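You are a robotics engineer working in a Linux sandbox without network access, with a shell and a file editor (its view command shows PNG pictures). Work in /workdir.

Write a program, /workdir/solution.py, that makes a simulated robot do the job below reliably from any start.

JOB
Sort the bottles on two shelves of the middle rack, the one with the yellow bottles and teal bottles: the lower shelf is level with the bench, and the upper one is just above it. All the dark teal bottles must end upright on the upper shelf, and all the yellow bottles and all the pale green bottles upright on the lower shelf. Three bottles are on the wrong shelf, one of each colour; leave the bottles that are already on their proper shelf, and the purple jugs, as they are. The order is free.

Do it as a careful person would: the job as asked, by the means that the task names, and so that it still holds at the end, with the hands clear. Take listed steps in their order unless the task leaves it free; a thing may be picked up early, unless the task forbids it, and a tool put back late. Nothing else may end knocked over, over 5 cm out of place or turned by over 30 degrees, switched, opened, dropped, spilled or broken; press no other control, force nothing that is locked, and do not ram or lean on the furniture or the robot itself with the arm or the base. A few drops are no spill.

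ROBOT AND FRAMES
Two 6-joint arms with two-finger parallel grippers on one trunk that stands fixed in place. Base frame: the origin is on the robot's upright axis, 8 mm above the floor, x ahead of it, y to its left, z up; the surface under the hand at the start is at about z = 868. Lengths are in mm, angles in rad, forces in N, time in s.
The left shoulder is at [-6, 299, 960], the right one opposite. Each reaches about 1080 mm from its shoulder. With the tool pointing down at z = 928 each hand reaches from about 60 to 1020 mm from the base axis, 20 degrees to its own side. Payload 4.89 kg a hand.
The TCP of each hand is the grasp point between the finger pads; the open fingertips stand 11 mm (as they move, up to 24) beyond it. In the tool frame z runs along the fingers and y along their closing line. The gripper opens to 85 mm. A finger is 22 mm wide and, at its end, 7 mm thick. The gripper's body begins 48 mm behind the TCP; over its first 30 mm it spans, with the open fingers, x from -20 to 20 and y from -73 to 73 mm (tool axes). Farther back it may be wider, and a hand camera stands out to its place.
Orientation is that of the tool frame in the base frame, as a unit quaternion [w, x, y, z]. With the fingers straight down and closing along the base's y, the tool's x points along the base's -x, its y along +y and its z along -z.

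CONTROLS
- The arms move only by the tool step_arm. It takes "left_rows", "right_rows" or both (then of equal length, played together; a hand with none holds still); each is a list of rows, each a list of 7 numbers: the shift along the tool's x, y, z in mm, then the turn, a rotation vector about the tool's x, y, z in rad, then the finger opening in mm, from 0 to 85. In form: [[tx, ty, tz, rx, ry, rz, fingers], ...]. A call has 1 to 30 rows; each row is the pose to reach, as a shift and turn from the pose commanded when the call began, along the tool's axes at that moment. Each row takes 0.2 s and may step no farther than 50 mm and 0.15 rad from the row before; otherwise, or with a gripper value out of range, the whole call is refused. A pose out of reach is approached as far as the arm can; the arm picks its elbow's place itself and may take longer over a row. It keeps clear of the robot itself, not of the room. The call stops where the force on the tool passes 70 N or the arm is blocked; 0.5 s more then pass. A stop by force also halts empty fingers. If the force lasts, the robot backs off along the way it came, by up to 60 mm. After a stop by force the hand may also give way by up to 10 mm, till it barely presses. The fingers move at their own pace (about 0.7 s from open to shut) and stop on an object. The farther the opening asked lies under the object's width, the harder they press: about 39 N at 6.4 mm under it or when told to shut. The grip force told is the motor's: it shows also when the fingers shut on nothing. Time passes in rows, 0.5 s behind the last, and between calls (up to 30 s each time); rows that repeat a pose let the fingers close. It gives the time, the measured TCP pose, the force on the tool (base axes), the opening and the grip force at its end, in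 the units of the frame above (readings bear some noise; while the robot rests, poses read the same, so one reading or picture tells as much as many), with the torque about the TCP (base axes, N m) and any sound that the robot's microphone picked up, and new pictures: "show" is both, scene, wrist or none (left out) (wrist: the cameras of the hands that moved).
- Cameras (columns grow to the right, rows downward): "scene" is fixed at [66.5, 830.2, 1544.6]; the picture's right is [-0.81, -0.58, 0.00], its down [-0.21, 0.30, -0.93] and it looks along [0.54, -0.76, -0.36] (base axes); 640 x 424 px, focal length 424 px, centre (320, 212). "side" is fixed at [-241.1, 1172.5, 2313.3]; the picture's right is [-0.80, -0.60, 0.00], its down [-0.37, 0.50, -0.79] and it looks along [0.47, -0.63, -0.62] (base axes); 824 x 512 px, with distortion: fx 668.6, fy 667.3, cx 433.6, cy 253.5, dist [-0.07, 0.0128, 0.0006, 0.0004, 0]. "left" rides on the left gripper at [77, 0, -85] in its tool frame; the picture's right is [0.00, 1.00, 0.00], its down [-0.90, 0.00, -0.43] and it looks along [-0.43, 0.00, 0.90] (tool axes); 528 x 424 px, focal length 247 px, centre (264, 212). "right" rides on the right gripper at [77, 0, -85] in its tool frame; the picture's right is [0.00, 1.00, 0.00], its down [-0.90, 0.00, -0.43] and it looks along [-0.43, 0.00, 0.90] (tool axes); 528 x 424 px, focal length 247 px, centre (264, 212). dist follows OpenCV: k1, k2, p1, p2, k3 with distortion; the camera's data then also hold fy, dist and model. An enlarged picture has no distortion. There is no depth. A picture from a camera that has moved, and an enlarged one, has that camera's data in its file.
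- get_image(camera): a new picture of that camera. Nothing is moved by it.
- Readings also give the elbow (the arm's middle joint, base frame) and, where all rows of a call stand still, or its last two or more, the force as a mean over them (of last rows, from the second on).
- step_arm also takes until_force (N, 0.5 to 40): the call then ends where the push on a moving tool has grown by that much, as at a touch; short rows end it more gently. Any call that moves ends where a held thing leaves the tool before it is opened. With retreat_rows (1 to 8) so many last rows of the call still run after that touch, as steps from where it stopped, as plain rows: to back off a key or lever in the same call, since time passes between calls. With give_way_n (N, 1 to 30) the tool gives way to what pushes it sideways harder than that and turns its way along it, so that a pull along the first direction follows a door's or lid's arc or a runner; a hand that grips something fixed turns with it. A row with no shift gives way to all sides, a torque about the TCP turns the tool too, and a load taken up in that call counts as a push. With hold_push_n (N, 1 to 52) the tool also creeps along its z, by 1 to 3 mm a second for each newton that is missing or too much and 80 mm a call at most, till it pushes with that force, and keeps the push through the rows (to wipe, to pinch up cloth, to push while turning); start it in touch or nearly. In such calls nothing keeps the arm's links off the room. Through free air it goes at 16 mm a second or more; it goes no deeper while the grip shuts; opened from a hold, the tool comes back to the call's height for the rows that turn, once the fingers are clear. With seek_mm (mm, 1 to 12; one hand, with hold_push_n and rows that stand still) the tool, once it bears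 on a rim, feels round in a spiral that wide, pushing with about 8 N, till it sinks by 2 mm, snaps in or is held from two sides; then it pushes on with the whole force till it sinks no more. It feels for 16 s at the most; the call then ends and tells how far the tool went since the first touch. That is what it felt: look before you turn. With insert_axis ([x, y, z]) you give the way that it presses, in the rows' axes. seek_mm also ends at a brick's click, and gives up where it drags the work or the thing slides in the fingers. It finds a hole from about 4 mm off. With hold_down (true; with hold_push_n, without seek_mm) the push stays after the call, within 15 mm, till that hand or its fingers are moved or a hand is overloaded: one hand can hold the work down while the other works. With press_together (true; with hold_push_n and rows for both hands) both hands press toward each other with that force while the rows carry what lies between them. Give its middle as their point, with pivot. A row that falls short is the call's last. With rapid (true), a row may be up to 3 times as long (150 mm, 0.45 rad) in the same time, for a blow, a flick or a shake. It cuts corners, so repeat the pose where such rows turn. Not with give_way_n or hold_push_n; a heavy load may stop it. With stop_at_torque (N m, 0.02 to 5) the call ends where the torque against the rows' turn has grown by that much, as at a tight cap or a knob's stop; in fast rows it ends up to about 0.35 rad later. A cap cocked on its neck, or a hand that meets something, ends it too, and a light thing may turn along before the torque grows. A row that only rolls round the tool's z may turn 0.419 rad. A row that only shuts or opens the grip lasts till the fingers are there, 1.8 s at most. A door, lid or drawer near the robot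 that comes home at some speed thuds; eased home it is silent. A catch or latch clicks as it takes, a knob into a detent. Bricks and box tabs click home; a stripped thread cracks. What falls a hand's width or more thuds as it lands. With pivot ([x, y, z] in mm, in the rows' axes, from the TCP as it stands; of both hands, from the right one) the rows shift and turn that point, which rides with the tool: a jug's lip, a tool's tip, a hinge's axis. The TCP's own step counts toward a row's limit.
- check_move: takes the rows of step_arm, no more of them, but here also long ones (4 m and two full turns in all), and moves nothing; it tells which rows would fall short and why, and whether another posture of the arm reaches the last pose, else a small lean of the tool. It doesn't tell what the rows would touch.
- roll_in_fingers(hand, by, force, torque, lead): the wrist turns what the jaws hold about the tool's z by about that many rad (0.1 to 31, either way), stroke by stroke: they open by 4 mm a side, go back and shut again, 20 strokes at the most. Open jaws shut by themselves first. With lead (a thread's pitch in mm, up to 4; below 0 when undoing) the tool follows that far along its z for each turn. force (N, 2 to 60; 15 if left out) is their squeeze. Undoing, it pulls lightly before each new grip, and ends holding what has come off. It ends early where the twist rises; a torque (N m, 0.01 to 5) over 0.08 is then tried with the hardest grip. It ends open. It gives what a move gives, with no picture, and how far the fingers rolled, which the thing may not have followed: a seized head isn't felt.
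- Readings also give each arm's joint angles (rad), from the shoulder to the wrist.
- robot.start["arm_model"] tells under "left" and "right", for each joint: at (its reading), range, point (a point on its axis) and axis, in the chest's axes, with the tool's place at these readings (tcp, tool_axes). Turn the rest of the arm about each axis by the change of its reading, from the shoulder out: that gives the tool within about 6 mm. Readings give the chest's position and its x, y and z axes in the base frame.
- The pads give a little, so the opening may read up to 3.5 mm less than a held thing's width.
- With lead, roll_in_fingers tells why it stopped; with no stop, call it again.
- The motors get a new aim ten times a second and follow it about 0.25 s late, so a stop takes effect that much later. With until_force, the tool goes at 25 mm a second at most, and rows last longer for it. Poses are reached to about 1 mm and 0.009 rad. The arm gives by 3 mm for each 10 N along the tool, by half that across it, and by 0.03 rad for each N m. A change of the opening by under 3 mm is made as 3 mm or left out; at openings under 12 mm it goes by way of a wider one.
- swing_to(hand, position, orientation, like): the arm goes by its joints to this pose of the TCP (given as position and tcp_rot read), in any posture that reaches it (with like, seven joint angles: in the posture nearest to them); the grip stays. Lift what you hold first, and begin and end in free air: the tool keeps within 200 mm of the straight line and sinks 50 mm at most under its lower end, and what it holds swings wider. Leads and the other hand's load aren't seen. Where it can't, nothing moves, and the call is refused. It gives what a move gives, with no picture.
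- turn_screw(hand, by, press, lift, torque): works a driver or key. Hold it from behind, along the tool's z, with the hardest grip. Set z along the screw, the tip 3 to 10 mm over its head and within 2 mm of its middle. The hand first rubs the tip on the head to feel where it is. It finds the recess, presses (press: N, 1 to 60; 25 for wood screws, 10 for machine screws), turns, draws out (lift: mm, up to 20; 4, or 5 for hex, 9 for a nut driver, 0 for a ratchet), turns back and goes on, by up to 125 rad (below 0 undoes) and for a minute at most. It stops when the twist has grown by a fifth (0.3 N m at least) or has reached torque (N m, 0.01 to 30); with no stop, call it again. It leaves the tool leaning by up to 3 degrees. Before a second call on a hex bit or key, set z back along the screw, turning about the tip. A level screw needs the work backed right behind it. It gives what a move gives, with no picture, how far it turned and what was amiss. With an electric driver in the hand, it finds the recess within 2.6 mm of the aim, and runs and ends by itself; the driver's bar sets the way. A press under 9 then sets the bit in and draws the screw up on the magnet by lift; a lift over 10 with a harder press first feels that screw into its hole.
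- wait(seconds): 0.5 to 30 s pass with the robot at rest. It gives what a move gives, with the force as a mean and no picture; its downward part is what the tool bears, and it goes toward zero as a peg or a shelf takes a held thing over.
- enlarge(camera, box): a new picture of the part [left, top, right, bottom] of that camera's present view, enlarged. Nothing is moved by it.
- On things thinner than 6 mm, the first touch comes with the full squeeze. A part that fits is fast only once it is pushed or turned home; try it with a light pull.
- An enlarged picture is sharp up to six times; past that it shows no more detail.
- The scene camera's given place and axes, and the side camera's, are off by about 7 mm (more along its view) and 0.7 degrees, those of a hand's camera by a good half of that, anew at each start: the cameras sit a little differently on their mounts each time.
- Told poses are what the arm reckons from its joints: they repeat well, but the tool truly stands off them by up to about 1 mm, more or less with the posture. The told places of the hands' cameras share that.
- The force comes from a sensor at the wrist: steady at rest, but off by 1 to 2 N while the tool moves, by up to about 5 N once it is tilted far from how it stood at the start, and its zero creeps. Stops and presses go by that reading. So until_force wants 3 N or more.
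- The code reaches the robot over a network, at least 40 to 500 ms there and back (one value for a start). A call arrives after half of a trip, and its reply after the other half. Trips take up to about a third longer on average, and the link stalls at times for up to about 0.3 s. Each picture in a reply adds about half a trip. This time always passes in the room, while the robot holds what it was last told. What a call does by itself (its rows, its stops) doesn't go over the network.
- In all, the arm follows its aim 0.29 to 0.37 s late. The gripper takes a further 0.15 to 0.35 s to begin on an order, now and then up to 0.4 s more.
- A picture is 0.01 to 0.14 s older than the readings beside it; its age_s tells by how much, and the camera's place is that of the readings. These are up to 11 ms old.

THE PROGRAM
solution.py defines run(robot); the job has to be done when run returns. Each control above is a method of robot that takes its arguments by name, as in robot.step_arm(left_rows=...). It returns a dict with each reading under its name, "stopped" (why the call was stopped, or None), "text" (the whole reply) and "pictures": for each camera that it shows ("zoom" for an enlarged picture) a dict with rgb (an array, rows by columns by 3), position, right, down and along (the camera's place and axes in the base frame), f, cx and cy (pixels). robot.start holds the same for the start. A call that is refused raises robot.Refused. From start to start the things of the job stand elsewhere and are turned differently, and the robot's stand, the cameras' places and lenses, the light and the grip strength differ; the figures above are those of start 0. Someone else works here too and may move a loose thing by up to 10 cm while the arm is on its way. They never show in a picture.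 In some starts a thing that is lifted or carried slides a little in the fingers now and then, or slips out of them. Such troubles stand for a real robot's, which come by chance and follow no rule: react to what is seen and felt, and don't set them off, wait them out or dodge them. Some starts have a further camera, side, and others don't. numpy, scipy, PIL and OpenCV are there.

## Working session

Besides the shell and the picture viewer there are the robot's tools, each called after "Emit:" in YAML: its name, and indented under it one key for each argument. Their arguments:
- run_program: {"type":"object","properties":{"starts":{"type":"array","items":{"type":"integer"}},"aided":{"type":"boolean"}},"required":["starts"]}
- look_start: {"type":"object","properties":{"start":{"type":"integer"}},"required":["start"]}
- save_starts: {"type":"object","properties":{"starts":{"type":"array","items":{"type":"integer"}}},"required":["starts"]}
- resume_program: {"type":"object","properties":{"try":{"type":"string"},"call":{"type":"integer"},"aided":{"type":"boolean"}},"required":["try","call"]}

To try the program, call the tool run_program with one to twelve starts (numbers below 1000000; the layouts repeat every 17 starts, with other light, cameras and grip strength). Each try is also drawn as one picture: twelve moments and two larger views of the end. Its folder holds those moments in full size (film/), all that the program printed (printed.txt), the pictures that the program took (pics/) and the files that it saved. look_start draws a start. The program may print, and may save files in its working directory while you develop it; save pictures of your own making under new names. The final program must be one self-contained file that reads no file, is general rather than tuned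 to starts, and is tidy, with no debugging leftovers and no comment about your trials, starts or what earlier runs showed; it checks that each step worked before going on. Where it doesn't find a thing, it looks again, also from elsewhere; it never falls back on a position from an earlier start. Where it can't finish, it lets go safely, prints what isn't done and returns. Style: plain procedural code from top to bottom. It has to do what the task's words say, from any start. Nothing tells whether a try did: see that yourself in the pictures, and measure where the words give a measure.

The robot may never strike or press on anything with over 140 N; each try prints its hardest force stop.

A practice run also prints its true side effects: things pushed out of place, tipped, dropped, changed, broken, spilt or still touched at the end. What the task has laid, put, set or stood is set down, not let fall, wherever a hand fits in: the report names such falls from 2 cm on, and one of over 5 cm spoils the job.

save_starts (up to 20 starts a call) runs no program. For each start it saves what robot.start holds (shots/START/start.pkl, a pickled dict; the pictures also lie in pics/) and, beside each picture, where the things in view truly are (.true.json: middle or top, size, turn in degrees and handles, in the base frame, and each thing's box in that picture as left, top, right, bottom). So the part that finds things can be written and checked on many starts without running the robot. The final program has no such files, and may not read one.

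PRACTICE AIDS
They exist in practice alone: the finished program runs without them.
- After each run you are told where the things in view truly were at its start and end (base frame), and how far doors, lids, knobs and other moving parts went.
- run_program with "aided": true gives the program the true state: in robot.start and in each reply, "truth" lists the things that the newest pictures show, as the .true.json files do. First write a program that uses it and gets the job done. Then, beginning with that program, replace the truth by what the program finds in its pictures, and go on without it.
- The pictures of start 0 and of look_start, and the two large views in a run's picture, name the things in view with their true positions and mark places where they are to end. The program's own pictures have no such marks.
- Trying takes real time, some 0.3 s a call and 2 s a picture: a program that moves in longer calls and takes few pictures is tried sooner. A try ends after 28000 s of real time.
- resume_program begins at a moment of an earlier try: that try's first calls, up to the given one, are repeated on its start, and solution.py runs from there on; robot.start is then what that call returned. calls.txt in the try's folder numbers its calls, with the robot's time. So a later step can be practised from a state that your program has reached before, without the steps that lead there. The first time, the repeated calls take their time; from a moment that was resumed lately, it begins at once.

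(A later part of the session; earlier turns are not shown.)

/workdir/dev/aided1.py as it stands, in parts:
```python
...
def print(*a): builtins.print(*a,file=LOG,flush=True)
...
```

Emit:
run_program:
  starts: [112,113,114,115,116,2017,3041,4502,5110,6333,7008,8129]

```text
start 112: the program ran to its end; ended at 216 s after 126 calls; force stops 0; side effects: none; picture: runs/018_start112/film.png
truly, at the start (base frame, mm): bathroom cleaner bottle middle [744.0, 157.0, 1369.0], turned -167.0 degrees; centre rack third shelf top [875.0, 29.0, 882.0], turned -87.0 degrees; toilet cleaner bottle middle [754.0, 229.0, 976.0], turned 159.0 degrees; bleach bottle middle [753.0, -137.0, 1357.0], turned 70.0 degrees; price card middle [706.0, -400.0, 1221.0], turned -87.0 degrees; floor cleaner jug middle [763.0, -325.0, 1378.0], turned -95.0 degrees; floor cleaner cap middle [773.0, -138.0, 1121.0], turned -95.0 degrees; bleach cap middle [813.0, -351.0, 1078.0], turned -47.0 degrees; price card middle [672.0, 235.0, 1589.0], turned -87.0 degrees; sponge middle [614.0, -210.0, 898.0]; bleach cap middle [753.0, -137.0, 1452.0], turned 70.0 degrees; floor cleaner cap middle [763.0, -320.0, 1495.0], turned -95.0 degrees; floor cleaner jug middle [772.0, -143.0, 1004.0], turned -95.0 degrees; spray bottle trigger middle [637.0, -632.0, 1107.0], turned to -0.0 degrees (shut 0.0, open 20.0); toilet cleaner cap middle [725.0, 282.0, 1450.0], turned -90.0 degrees; bathroom cleaner cap middle [744.0, 157.0, 1482.0], turned -167.0 degrees
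truly, at the end (base frame, mm): bathroom cleaner bottle middle [774.0, 242.0, 995.0], turned -178.0 degrees; centre rack third shelf top [875.0, 29.0, 882.0], turned -87.0 degrees; toilet cleaner bottle middle [760.0, 17.0, 1350.0], turned 171.0 degrees; bleach bottle middle [758.0, 17.0, 983.0], turned 78.0 degrees; toilet cleaner cap middle [727.0, 412.0, 1450.0], turned -91.0 degrees; price card middle [663.0, 393.0, 1220.0], turned -87.0 degrees; toilet cleaner bottle middle [727.0, 392.0, 1350.0], turned -91.0 degrees; price card middle [706.0, -400.0, 1221.0], turned -87.0 degrees; spray bottle trigger middle [637.0, -632.0, 1107.0], turned to -0.0 degrees (shut 0.0, open 20.0); toilet cleaner cap middle [725.0, 282.0, 1450.0], turned -90.0 degrees; floor cleaner jug middle [763.0, -325.0, 1378.0], turned -95.0 degrees; toilet cleaner bottle middle [725.0, 261.0, 1350.0], turned -90.0 degrees; bathroom cleaner cap middle [721.0, 407.0, 1108.0], turned -83.0 degrees; lavender washing powder box middle [696.0, 431.0, 1719.0], turned -87.0 degrees; price card middle [672.0, 235.0, 1589.0], turned -87.0 degrees
truly, parts that move: spray bottle trigger turns from 0 (shut) to 20 (open) degrees: -0 at the start, -0 to -0 on the way, -0 at the end
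Done: the green bottle stands on the lower shelf.
Done: the yellow bottle stands on the lower shelf.
Done: the teal bottle stands on the upper shelf.

start 113: the program ran to its end; ended at 304 s after 143 calls; force stops 0; side effects: none; picture: runs/018_start113/film.png
truly, at the start (base frame, mm): bathroom cleaner bottle middle [771.0, 118.0, 1370.0], turned 50.0 degrees; centre rack third shelf top [893.0, -5.0, 883.0], turned -88.0 degrees; toilet cleaner bottle middle [779.0, 174.0, 976.0], turned -94.0 degrees; centre rack fourth shelf top [893.0, -5.0, 1257.0], turned -88.0 degrees; bleach bottle middle [800.0, -173.0, 1357.0], turned -18.0 degrees; price card middle [692.0, 203.0, 1589.0], turned -88.0 degrees; toilet cleaner cap middle [746.0, 249.0, 1451.0], turned -91.0 degrees; price card middle [714.0, -330.0, 1590.0], turned -88.0 degrees; bathroom cleaner cap middle [771.0, 118.0, 1482.0], turned 50.0 degrees; toilet cleaner bottle middle [746.0, 228.0, 1350.0], turned -91.0 degrees
truly, at the end (base frame, mm): bathroom cleaner bottle middle [800.0, 17.0, 996.0], turned 6.0 degrees; centre rack third shelf top [893.0, -5.0, 883.0], turned -88.0 degrees; toilet cleaner bottle middle [776.0, 76.0, 1350.0], turned -175.0 degrees; centre rack fourth shelf top [893.0, -5.0, 1257.0], turned -88.0 degrees; bleach bottle middle [768.0, 137.0, 983.0], turned -12.0 degrees; price card middle [718.0, -432.0, 1222.0], turned -88.0 degrees; price card middle [686.0, 361.0, 1220.0], turned -88.0 degrees; toilet cleaner cap middle [750.0, 380.0, 1451.0], turned -92.0 degrees; toilet cleaner bottle middle [750.0, 359.0, 1350.0], turned -92.0 degrees; spray bottle trigger middle [646.0, -664.0, 1108.0], turned to -0.0 degrees (shut 0.0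, open 20.0); floor cleaner jug middle [776.0, -358.0, 1378.0], turned -96.0 degrees; price card middle [714.0, -330.0, 1590.0], turned -88.0 degrees; floor cleaner cap middle [777.0, -353.0, 1496.0], turned -96.0 degrees; toilet cleaner cap middle [746.0, 249.0, 1451.0], turned -91.0 degrees; toilet cleaner bottle middle [746.0, 228.0, 1350.0], turned -91.0 degrees; lavender washing powder box middle [719.0, 398.0, 1720.0], turned -88.0 degrees
truly, parts that move: spray bottle trigger turns from 0 (shut) to 20 (open) degrees: -0 at the start, -0 to -0 on the way, -0 at the end
Done: the green bottle stands on the lower shelf.
Done: the yellow bottle stands on the lower shelf.
Done: the teal bottle stands on the upper shelf.

start 114: the program ran to its end; ended at 252 s after 138 calls; force stops 0; side effects: none; picture: runs/018_start114/film.png
truly, at the start (base frame, mm): bathroom cleaner bottle middle [737.0, -25.0, 1369.0], turned -82.0 degrees; centre rack third shelf top [900.0, -98.0, 882.0], turned -96.0 degrees; toilet cleaner bottle middle [817.0, 77.0, 975.0], turned -95.0 degrees; centre rack fourth shelf top [900.0, -98.0, 1256.0], turned -96.0 degrees; bleach bottle middle [785.0, -251.0, 1356.0], turned -26.0 degrees; price card middle [745.0, 293.0, 1219.0], turned -96.0 degrees; toilet cleaner bottle middle [808.0, 283.0, 1349.0], turned -100.0 degrees; bathroom cleaner cap middle [805.0, 299.0, 1107.0], turned -92.0 degrees; toilet cleaner bottle middle [787.0, 154.0, 1349.0], turned -99.0 degrees; toilet cleaner cap middle [790.0, 174.0, 1450.0], turned -99.0 degrees; toilet cleaner cap middle [812.0, 303.0, 1450.0], turned -100.0 degrees; bathroom cleaner bottle middle [805.0, 299.0, 995.0], turned -92.0 degrees; toilet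 cleaner cap middle [819.0, 97.0, 1076.0], turned -95.0 degrees; price card middle [678.0, -394.0, 1589.0], turned -96.0 degrees; price card middle [730.0, 136.0, 1588.0], turned -96.0 degrees
truly, at the end (base frame, mm): bathroom cleaner bottle middle [800.0, 53.0, 995.0], turned -91.0 degrees; toilet cleaner bottle middle [803.0, -175.0, 1349.0], turned -179.0 degrees; centre rack fourth shelf top [900.0, -98.0, 1256.0], turned -96.0 degrees; bleach bottle middle [784.0, -98.0, 982.0], turned -23.0 degrees; price card middle [668.0, -497.0, 1221.0], turned -96.0 degrees; floor cleaner jug middle [736.0, -432.0, 1377.0], turned -104.0 degrees; floor cleaner cap middle [737.0, -426.0, 1495.0], turned -104.0 degrees; price card middle [678.0, -394.0, 1589.0], turned -96.0 degrees; spray bottle trigger middle [565.0, -716.0, 1107.0], turned to -0.0 degrees (shut 0.0, open 20.0); lavender washing powder box middle [710.0, -446.0, 1719.0], turned -96.0 degrees; price card middle [745.0, 293.0, 1219.0], turned -96.0 degrees; toilet cleaner cap middle [812.0, 303.0, 1450.0], turned -100.0 degrees
truly, parts that move: spray bottle trigger turns from 0 (shut) to 20 (open) degrees: -0 at the start, -0 to -0 on the way, -0 at the end
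Done: the green bottle stands on the lower shelf.
Done: the yellow bottle stands on the lower shelf.
Done: the teal bottle stands on the upper shelf.

start 115: the program ran to its end; ended at 274 s after 159 calls; force stops 0; side effects: none; picture: runs/018_start115/film.png
truly, at the start (base frame, mm): bathroom cleaner bottle middle [791.0, 103.0, 1360.0], turned 141.0 degrees; centre rack third shelf top [879.0, 11.0, 873.0], turned -87.0 degrees; toilet cleaner bottle middle [764.0, 190.0, 966.0], turned -93.0 degrees; centre rack fourth shelf top [879.0, 11.0, 1247.0], turned -87.0 degrees; bleach bottle middle [788.0, -157.0, 1347.0], turned -17.0 degrees; price card middle [677.0, 219.0, 1580.0], turned -87.0 degrees; toilet cleaner cap middle [731.0, 265.0, 1441.0], turned -90.0 degrees; price card middle [702.0, -314.0, 1580.0], turned -87.0 degrees; toilet cleaner bottle middle [731.0, 244.0, 1340.0], turned -90.0 degrees; lemon washing powder box middle [717.0, 107.0, 1710.0], turned -88.0 degrees; bleach cap middle [788.0, -157.0, 1443.0], turned -17.0 degrees; bathroom cleaner cap middle [791.0, 103.0, 1472.0], turned 141.0 degrees; lavender washing powder box middle [712.0, 260.0, 1710.0], turned -87.0 degrees; floor cleaner cap middle [765.0, -337.0, 1486.0], turned -95.0 degrees
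truly, at the end (base frame, mm): bathroom cleaner bottle middle [758.0, 34.0, 986.0], turned 179.0 degrees; centre rack third shelf top [879.0, 11.0, 873.0], turned -87.0 degrees; toilet cleaner bottle middle [756.0, 95.0, 1340.0], turned -175.0 degrees; centre rack fourth shelf top [879.0, 11.0, 1247.0], turned -87.0 degrees; bleach bottle middle [752.0, 168.0, 973.0], turned -6.0 degrees; toilet cleaner cap middle [734.0, 395.0, 1441.0], turned -91.0 degrees; price card middle [670.0, 376.0, 1211.0], turned -87.0 degrees; toilet cleaner bottle middle [734.0, 375.0, 1340.0], turned -91.0 degrees; price card middle [707.0, -416.0, 1212.0], turned -87.0 degrees; spray bottle trigger middle [636.0, -649.0, 1098.0], turned to -0.0 degrees (shut 0.0, open 20.0); floor cleaner jug middle [765.0, -342.0, 1368.0], turned -95.0 degrees; price card middle [702.0, -314.0, 1580.0], turned -87.0 degrees; floor cleaner cap middle [765.0, -337.0, 1486.0], turned -95.0 degrees; toilet cleaner cap middle [731.0, 265.0, 1441.0], turned -90.0 degrees; toilet cleaner bottle middle [731.0, 244.0, 1340.0], turned -90.0 degrees; lavender washing powder box middle [703.0, 414.0, 1710.0], turned -87.0 degrees
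truly, parts that move: spray bottle trigger turns from 0 (shut) to 20 (open) degrees: -0 at the start, -0 to -0 on the way, -0 at the end
Done: the green bottle stands on the lower shelf.
Done: the yellow bottle stands on the lower shelf.
Done: the teal bottle stands on the upper shelf.

start 116: the program ran to its end; ended at 238 s after 126 calls; force stops 0; side effects: none; picture: runs/018_start116/film.png
truly, at the start (base frame, mm): bathroom cleaner bottle middle [832.0, 179.0, 1362.0], turned -168.0 degrees; centre rack third shelf top [945.0, 96.0, 875.0], turned -84.0 degrees; toilet cleaner bottle middle [822.0, 249.0, 968.0], turned -178.0 degrees; bleach bottle middle [862.0, -77.0, 1349.0], turned -14.0 degrees; price card middle [795.0, -340.0, 1214.0], turned -84.0 degrees; floor cleaner jug middle [849.0, -263.0, 1370.0], turned -92.0 degrees; spray bottle trigger middle [737.0, -576.0, 1100.0], turned to -0.0 degrees (shut 0.0, open 20.0); sponge middle [695.0, -154.0, 891.0]; floor cleaner cap middle [850.0, -76.0, 1114.0], turned -92.0 degrees; bleach cap middle [900.0, -287.0, 1071.0], turned -44.0 degrees; floor cleaner cap middle [849.0, -258.0, 1488.0], turned -92.0 degrees; price card middle [733.0, 292.0, 1582.0], turned -84.0 degrees; price card middle [785.0, -238.0, 1582.0], turned -84.0 degrees
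truly, at the end (base frame, mm): bathroom cleaner bottle middle [832.0, 315.0, 988.0], turned -168.0 degrees; centre rack third shelf top [945.0, 96.0, 875.0], turned -84.0 degrees; toilet cleaner bottle middle [832.0, 43.0, 1342.0], turned 173.0 degrees; bleach bottle middle [826.0, 87.0, 975.0], turned -24.0 degrees; price card middle [717.0, 450.0, 1213.0], turned -84.0 degrees; toilet cleaner cap middle [780.0, 472.0, 1443.0], turned -88.0 degrees; toilet cleaner bottle middle [781.0, 451.0, 1342.0], turned -88.0 degrees; toilet cleaner cap middle [784.0, 341.0, 1443.0], turned -87.0 degrees; toilet cleaner bottle middle [785.0, 321.0, 1342.0], turned -87.0 degrees; spray bottle trigger middle [737.0, -576.0, 1100.0], turned to -0.0 degrees (shut 0.0, open 20.0); price card middle [733.0, 292.0, 1582.0], turned -84.0 degrees; lavender washing powder box middle [748.0, 489.0, 1712.0], turned -84.0 degrees; price card middle [795.0, -340.0, 1214.0], turned -84.0 degrees
truly, parts that move: spray bottle trigger turns from 0 (shut) to 20 (open) degrees: -0 at the start, -0 to -0 on the way, -0 at the end
Done: the green bottle stands on the lower shelf.
Done: the yellow bottle stands on the lower shelf.
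Done: the teal bottle stands on the upper shelf.

start 2017: the program ran to its end; ended at 265 s after 144 calls; force stops 0; side effects: none; picture: runs/018_start2017/film.png
truly, at the start (base frame, mm): bathroom cleaner bottle middle [771.0, 118.0, 1370.0], turned 50.0 degrees; centre rack third shelf top [893.0, -6.0, 883.0], turned -88.0 degrees; toilet cleaner bottle middle [779.0, 174.0, 976.0], turned -94.0 degrees; centre rack fourth shelf top [893.0, -6.0, 1257.0], turned -88.0 degrees; bleach bottle middle [800.0, -173.0, 1357.0], turned -18.0 degrees; price card middle [692.0, 203.0, 1589.0], turned -88.0 degrees; toilet cleaner cap middle [746.0, 249.0, 1451.0], turned -91.0 degrees; price card middle [714.0, -330.0, 1590.0], turned -88.0 degrees; bathroom cleaner cap middle [771.0, 118.0, 1482.0], turned 50.0 degrees; toilet cleaner bottle middle [746.0, 228.0, 1350.0], turned -91.0 degrees; bleach cap middle [800.0, -173.0, 1452.0], turned -18.0 degrees
truly, at the end (base frame, mm): bathroom cleaner bottle middle [793.0, 150.0, 996.0], turned 9.0 degrees; toilet cleaner bottle middle [801.0, -90.0, 1350.0], turned -172.0 degrees; bleach bottle middle [768.0, -15.0, 983.0], turned -9.0 degrees; price card middle [718.0, -432.0, 1222.0], turned -88.0 degrees; toilet cleaner cap middle [750.0, 379.0, 1451.0], turned -92.0 degrees; price card middle [686.0, 361.0, 1220.0], turned -88.0 degrees; toilet cleaner bottle middle [750.0, 359.0, 1350.0], turned -92.0 degrees; spray bottle trigger middle [646.0, -664.0, 1108.0], turned to -0.0 degrees (shut 0.0, open 20.0); floor cleaner jug middle [776.0, -359.0, 1378.0], turned -96.0 degrees; price card middle [714.0, -330.0, 1590.0], turned -88.0 degrees; floor cleaner cap middle [777.0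, -353.0, 1496.0], turned -96.0 degrees; toilet cleaner cap middle [746.0, 249.0, 1451.0], turned -91.0 degrees; toilet cleaner bottle middle [746.0, 228.0, 1350.0], turned -91.0 degrees; lavender washing powder box middle [719.0, 398.0, 1720.0], turned -88.0 degrees; bathroom cleaner cap middle [744.0, 374.0, 1108.0], turned -84.0 degrees
truly, parts that move: spray bottle trigger turns from 0 (shut) to 20 (open) degrees: -0 at the start, -0 to -0 on the way, -0 at the end
Done: the green bottle stands on the lower shelf.
Done: the yellow bottle stands on the lower shelf.
Done: the teal bottle stands on the upper shelf.

start 3041: the program ran to its end; ended at 315 s after 146 calls; force stops 0; side effects: none; picture: runs/018_start3041/film.png
truly, at the start (base frame, mm): bathroom cleaner bottle middle [753.0, 95.0, 1369.0], turned 11.0 degrees; centre rack third shelf top [890.0, 24.0, 882.0], turned -85.0 degrees; toilet cleaner bottle middle [757.0, 187.0, 975.0], turned -120.0 degrees; centre rack fourth shelf top [890.0, 24.0, 1256.0], turned -85.0 degrees; bleach bottle middle [805.0, -147.0, 1356.0], turned -15.0 degrees; price card middle [680.0, 224.0, 1589.0], turned -85.0 degrees; toilet cleaner cap middle [732.0, 272.0, 1450.0], turned -88.0 degrees; bathroom cleaner cap middle [753.0, 95.0, 1481.0], turned 11.0 degrees; toilet cleaner bottle middle [732.0, 251.0, 1349.0], turned -88.0 degrees; price card middle [725.0, -307.0, 1589.0], turned -85.0 degrees; lemon washing powder box middle [724.0, 114.0, 1719.0], turned -86.0 degrees; lavender washing powder box middle [713.0, 267.0, 1719.0], turned -84.0 degrees
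truly, at the end (base frame, mm): bathroom cleaner bottle middle [773.0, 240.0, 995.0], turned 5.0 degrees; centre rack third shelf top [890.0, 24.0, 882.0], turned -85.0 degrees; toilet cleaner bottle middle [808.0, -72.0, 1349.0], turned -169.0 degrees; centre rack fourth shelf top [890.0, 24.0, 1256.0], turned -85.0 degrees; bleach bottle middle [769.0, 14.0, 982.0], turned -9.0 degrees; toilet cleaner cap middle [730.0, 403.0, 1450.0], turned -89.0 degrees; price card middle [666.0, 381.0, 1220.0], turned -85.0 degrees; toilet cleaner bottle middle [730.0, 382.0, 1349.0], turned -89.0 degrees; price card middle [734.0, -410.0, 1221.0], turned -85.0 degrees; spray bottle trigger middle [673.0, -645.0, 1107.0], turned to -0.0 degrees (shut 0.0, open 20.0); toilet cleaner cap middle [732.0, 272.0, 1450.0], turned -88.0 degrees; floor cleaner jug middle [789.0, -334.0, 1377.0], turned -93.0 degrees; price card middle [725.0, -307.0, 1589.0], turned -85.0 degrees; toilet cleaner bottle middle [732.0, 251.0, 1349.0], turned -88.0 degrees; floor cleaner cap middle [789.0, -328.0, 1495.0], turned -93.0 degrees; bathroom cleaner cap middle [724.0, 397.0, 1107.0], turned -81.0 degrees
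truly, parts that move: spray bottle trigger turns from 0 (shut) to 20 (open) degrees: -0 at the start, -0 to -0 on the way, -0 at the end
Done: the green bottle stands on the lower shelf.
Done: the yellow bottle stands on the lower shelf.
Done: the teal bottle stands on the upper shelf.

start 4502: the program ran to its end; ended at 244 s after 126 calls; force stops 0; side effects: none; picture: runs/018_start4502/film.png
truly, at the start (base frame, mm): bathroom cleaner bottle middle [832.0, 179.0, 1362.0], turned -168.0 degrees; centre rack third shelf top [945.0, 96.0, 875.0], turned -84.0 degrees; toilet cleaner bottle middle [822.0, 249.0, 968.0], turned -178.0 degrees; centre rack fourth shelf top [945.0, 96.0, 1249.0], turned -84.0 degrees; bleach bottle middle [862.0, -77.0, 1349.0], turned -14.0 degrees; price card middle [795.0, -340.0, 1214.0], turned -84.0 degrees; floor cleaner jug middle [849.0, -263.0, 1370.0], turned -92.0 degrees; spray bottle trigger middle [737.0, -576.0, 1100.0], turned to -0.0 degrees (shut 0.0, open 20.0); sponge middle [695.0, -154.0, 891.0]; floor cleaner cap middle [850.0, -76.0, 1114.0], turned -92.0 degrees; price card middle [733.0, 292.0, 1582.0], turned -84.0 degrees; bleach cap middle [900.0, -287.0, 1071.0], turned -44.0 degrees; floor cleaner cap middle [849.0, -258.0, 1488.0], turned -92.0 degrees; price card middle [785.0, -238.0, 1582.0], turned -84.0 degrees
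truly, at the end (base frame, mm): bathroom cleaner bottle middle [835.0, 317.0, 988.0], turned -174.0 degrees; centre rack third shelf top [945.0, 96.0, 875.0], turned -84.0 degrees; toilet cleaner bottle middle [839.0, 44.0, 1342.0], turned 174.0 degrees; bleach bottle middle [829.0, 90.0, 975.0], turned -24.0 degrees; price card middle [717.0, 450.0, 1213.0], turned -84.0 degrees; toilet cleaner cap middle [780.0, 472.0, 1443.0], turned -88.0 degrees; toilet cleaner bottle middle [781.0, 451.0, 1342.0], turned -88.0 degrees; toilet cleaner cap middle [784.0, 341.0, 1443.0], turned -87.0 degrees; toilet cleaner bottle middle [785.0, 321.0, 1342.0], turned -87.0 degrees; price card middle [733.0, 292.0, 1582.0], turned -84.0 degrees; spray bottle trigger middle [737.0, -576.0, 1100.0], turned to -0.0 degrees (shut 0.0, open 20.0); lavender washing powder box middle [748.0, 489.0, 1712.0], turned -84.0 degrees; price card middle [795.0, -340.0, 1214.0], turned -84.0 degrees
truly, parts that move: spray bottle trigger turns from 0 (shut) to 20 (open) degrees: -0 at the start, -0 to -0 on the way, -0 at the end
Done: the green bottle stands on the lower shelf.
Done: the yellow bottle stands on the lower shelf.
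Done: the teal bottle stands on the upper shelf.

start 5110: the program ran to its end; ended at 236 s after 124 calls; force stops 0; side effects: none; picture: runs/018_start5110/film.png
truly, at the start (base frame, mm): bathroom cleaner bottle middle [744.0, 157.0, 1369.0], turned -167.0 degrees; centre rack third shelf top [875.0, 29.0, 882.0], turned -87.0 degrees; toilet cleaner bottle middle [754.0, 229.0, 976.0], turned 159.0 degrees; centre rack fourth shelf top [875.0, 29.0, 1256.0], turned -87.0 degrees; bleach bottle middle [753.0, -137.0, 1357.0], turned 70.0 degrees; price card middle [672.0, 235.0, 1589.0], turned -87.0 degrees; bleach cap middle [753.0, -137.0, 1452.0], turned 70.0 degrees; price card middle [701.0, -297.0, 1590.0], turned -87.0 degrees; toilet cleaner cap middle [725.0, 282.0, 1450.0], turned -90.0 degrees; bathroom cleaner cap middle [744.0, 157.0, 1482.0], turned -167.0 degrees; toilet cleaner bottle middle [725.0, 261.0, 1350.0], turned -90.0 degrees; lemon washing powder box middle [729.0, -183.0, 1719.0], turned -86.0 degrees; floor cleaner cap middle [763.0, -320.0, 1495.0], turned -95.0 degrees; lemon washing powder box middle [723.0, -29.0, 1719.0], turned -87.0 degrees; toilet cleaner cap middle [727.0, 413.0, 1450.0], turned -91.0 degrees
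truly, at the end (base frame, mm): bathroom cleaner bottle middle [773.0, 217.0, 995.0], turned -178.0 degrees; centre rack third shelf top [875.0, 29.0, 882.0], turned -87.0 degrees; toilet cleaner bottle middle [757.0, 21.0, 1350.0], turned 176.0 degrees; centre rack fourth shelf top [875.0, 29.0, 1256.0], turned -87.0 degrees; bleach bottle middle [757.0, 20.0, 983.0], turned 76.0 degrees; toilet cleaner cap middle [727.0, 413.0, 1450.0], turned -91.0 degrees; price card middle [663.0, 393.0, 1220.0], turned -87.0 degrees; toilet cleaner bottle middle [727.0, 392.0, 1350.0], turned -91.0 degrees; price card middle [706.0, -400.0, 1221.0], turned -87.0 degrees; spray bottle trigger middle [637.0, -632.0, 1107.0], turned to -0.0 degrees (shut 0.0, open 20.0); toilet cleaner cap middle [725.0, 282.0, 1450.0], turned -90.0 degrees; floor cleaner jug middle [763.0, -325.0, 1378.0], turned -95.0 degrees; toilet cleaner bottle middle [725.0, 261.0, 1350.0], turned -90.0 degrees; floor cleaner cap middle [763.0, -320.0, 1495.0], turned -95.0 degrees; price card middle [701.0, -297.0, 1590.0], turned -87.0 degrees; lavender washing powder box middle [696.0, 431.0, 1719.0], turned -87.0 degrees
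truly, parts that move: spray bottle trigger turns from 0 (shut) to 20 (open) degrees: -0 at the start, -0 to -0 on the way, -0 at the end
Done: the green bottle stands on the lower shelf.
Done: the yellow bottle stands on the lower shelf.
Done: the teal bottle stands on the upper shelf.

start 6333: the program ran to its end; ended at 222 s after 121 calls; force stops 0; side effects: none; picture: runs/018_start6333/film.png
truly, at the start (base frame, mm): bathroom cleaner bottle middle [779.0, -42.0, 1360.0], turned -59.0 degrees; centre rack third shelf top [909.0, -93.0, 873.0], turned -92.0 degrees; toilet cleaner bottle middle [801.0, 118.0, 966.0], turned -168.0 degrees; bleach bottle middle [803.0, -252.0, 1347.0], turned -22.0 degrees; price card middle [725.0, 131.0, 1579.0], turned -92.0 degrees; toilet cleaner cap middle [783.0, 173.0, 1441.0], turned -95.0 degrees; bathroom cleaner cap middle [779.0, -42.0, 1472.0], turned -59.0 degrees; toilet cleaner bottle middle [781.0, 152.0, 1340.0], turned -95.0 degrees; price card middle [704.0, -401.0, 1580.0], turned -92.0 degrees
truly, at the end (base frame, mm): bathroom cleaner bottle middle [796.0, 59.0, 986.0], turned -85.0 degrees; centre rack third shelf top [909.0, -93.0, 873.0], turned -92.0 degrees; toilet cleaner bottle middle [815.0, -196.0, 1340.0], turned 178.0 degrees; centre rack fourth shelf top [909.0, -93.0, 1247.0], turned -92.0 degrees; bleach bottle middle [791.0, -90.0, 973.0], turned -14.0 degrees; price card middle [700.0, -504.0, 1212.0], turned -92.0 degrees; floor cleaner jug middle [764.0, -435.0, 1368.0], turned -100.0 degrees; price card middle [704.0, -401.0, 1580.0], turned -92.0 degrees; floor cleaner cap middle [765.0, -430.0, 1486.0], turned -100.0 degrees; spray bottle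 trigger middle [609.0, -729.0, 1098.0], turned to -0.0 degrees (shut 0.0, open 20.0); price card middle [732.0, 289.0, 1210.0], turned -92.0 degrees; toilet cleaner cap middle [797.0, 303.0, 1441.0], turned -96.0 degrees; lavender washing powder box middle [739.0, -451.0, 1710.0], turned -93.0 degrees; toilet cleaner bottle middle [795.0, 282.0, 1340.0], turned -96.0 degrees
truly, parts that move: spray bottle trigger turns from 0 (shut) to 20 (open) degrees: -0 at the start, -0 to -0 on the way, -0 at the end
Done: the green bottle stands on the lower shelf.
Done: the yellow bottle stands on the lower shelf.
Done: the teal bottle stands on the upper shelf.

start 7008: the program ran to its end; ended at 259 s after 141 calls; force stops 0; side effects: none; picture: runs/018_start7008/film.png
truly, at the start (base frame, mm): bathroom cleaner bottle middle [755.0, 82.0, 1369.0], turned -51.0 degrees; centre rack third shelf top [882.0, -52.0, 882.0], turned -92.0 degrees; toilet cleaner bottle middle [781.0, 135.0, 976.0], turned -98.0 degrees; centre rack fourth shelf top [882.0, -52.0, 1256.0], turned -92.0 degrees; bleach bottle middle [800.0, -212.0, 1357.0], turned 125.0 degrees; price card middle [696.0, 170.0, 1589.0], turned -92.0 degrees; price card middle [681.0, -363.0, 1590.0], turned -92.0 degrees; toilet cleaner cap middle [753.0, 212.0, 1450.0], turned -95.0 degrees; bathroom cleaner cap middle [755.0, 82.0, 1482.0], turned -51.0 degrees; toilet cleaner bottle middle [752.0, 192.0, 1350.0], turned -95.0 degrees; lemon washing powder box middle [725.0, -98.0, 1720.0], turned -92.0 degrees; bleach cap middle [800.0, -212.0, 1452.0], turned 125.0 degrees; lemon washing powder box middle [719.0, -252.0, 1720.0], turned -91.0 degrees
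truly, at the end (base frame, mm): bathroom cleaner bottle middle [763.0, -23.0, 995.0], turned -85.0 degrees; toilet cleaner bottle middle [765.0, 39.0, 1350.0], turned -177.0 degrees; centre rack fourth shelf top [882.0, -52.0, 1256.0], turned -92.0 degrees; bleach bottle middle [765.0, 110.0, 983.0], turned 122.0 degrees; price card middle [678.0, -465.0, 1221.0], turned -92.0 degrees; floor cleaner jug middle [741.0, -396.0, 1378.0], turned -100.0 degrees; floor cleaner cap middle [742.0, -390.0, 1495.0], turned -100.0 degrees; price card middle [681.0, -363.0, 1590.0], turned -92.0 degrees; spray bottle trigger middle [590.0, -691.0, 1108.0], turned to -0.0 degrees (shut 0.0, open 20.0); price card middle [701.0, 328.0, 1220.0], turned -92.0 degrees; toilet cleaner cap middle [767.0, 342.0, 1450.0], turned -96.0 degrees; toilet cleaner bottle middle [765.0, 322.0, 1350.0], turned -96.0 degrees; lavender washing powder box middle [716.0, -412.0, 1720.0], turned -92.0 degrees
truly, parts that move: spray bottle trigger turns from 0 (shut) to 20 (open) degrees: -0 at the start, -0 to -0 on the way, -0 at the end
Done: the green bottle stands on the lower shelf.
Done: the yellow bottle stands on the lower shelf.
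Done: the teal bottle stands on the upper shelf.

start 8129: the program ran to its end; ended at 271 s after 145 calls; force stops 0; side effects: none; picture: runs/018_start8129/film.png
truly, at the start (base frame, mm): bathroom cleaner bottle middle [799.0, -16.0, 1355.0], turned 37.0 degrees; centre rack third shelf top [904.0, -88.0, 868.0], turned -95.0 degrees; toilet cleaner bottle middle [816.0, 106.0, 961.0], turned -101.0 degrees; centre rack fourth shelf top [904.0, -88.0, 1242.0], turned -95.0 degrees; bleach bottle middle [806.0, -243.0, 1342.0], turned -138.0 degrees; price card middle [734.0, 146.0, 1574.0], turned -95.0 degrees; price card middle [683.0, -385.0, 1575.0], turned -95.0 degrees; toilet cleaner cap middle [793.0, 184.0, 1435.0], turned -98.0 degrees
truly, at the end (base frame, mm): bathroom cleaner bottle middle [818.0, -52.0, 981.0], turned -6.0 degrees; centre rack third shelf top [904.0, -88.0, 868.0], turned -95.0 degrees; toilet cleaner bottle middle [797.0, -4.0, 1335.0], turned 164.0 degrees; centre rack fourth shelf top [904.0, -88.0, 1242.0], turned -95.0 degrees; bleach bottle middle [801.0, 55.0, 968.0], turned -150.0 degrees; price card middle [674.0, -487.0, 1207.0], turned -95.0 degrees; floor cleaner jug middle [741.0, -422.0, 1363.0], turned -103.0 degrees; floor cleaner cap middle [742.0, -416.0, 1481.0], turned -103.0 degrees; price card middle [683.0, -385.0, 1575.0], turned -95.0 degrees; spray bottle trigger middle [571.0, -707.0, 1093.0], turned to -0.0 degrees (shut 0.0, open 20.0); lavender washing powder box middle [715.0, -436.0, 1705.0], turned -96.0 degrees; price card middle [748.0, 303.0, 1205.0], turned -95.0 degrees; toilet cleaner cap middle [815.0, 313.0, 1435.0], turned -99.0 degrees
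truly, parts that move: spray bottle trigger turns from 0 (shut) to 20 (open) degrees: -0 at the start, -0 to -0 on the way, -0 at the end
Done: the green bottle stands on the lower shelf.
Done: the yellow bottle stands on the lower shelf.
Done: the teal bottle stands on the upper shelf.
```

```bash
cd /workdir && wc -l solution.py && md5sum solution.py && grep -n -i -E "open\(|debug|truth|pickle|imwrite|start ?[0-9]|trial" solution.py | head -20; python3 -c "import ast;ast.parse(open('/workdir/solution.py').read());print('ok')"; ls runs | tail -15
```

```text
999 solution.py
4be7e1bdd4feb3ff6ff7df252457196e  solution.py
227:                for trial in (best + step, best - step):
228:                    value = score(trial)
230:                        best, most = trial, value
808:    trials = {slid: held_thing(rig, hand, {**hold, "slid": slid}) for slid in np.arange(0, 66, 1.5)}
810:    slid = max(trials, key=lambda slid: support([view], trials[slid]))
811:    if rated([view], trials[slid])["match"] > 0.2:
ok
017_start56
017_start57
017_start58
018_start112
018_start113
018_start114
018_start115
018_start116
018_start2017
018_start3041
018_start4502
018_start5110
018_start6333
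018_start7008
018_start8129
```

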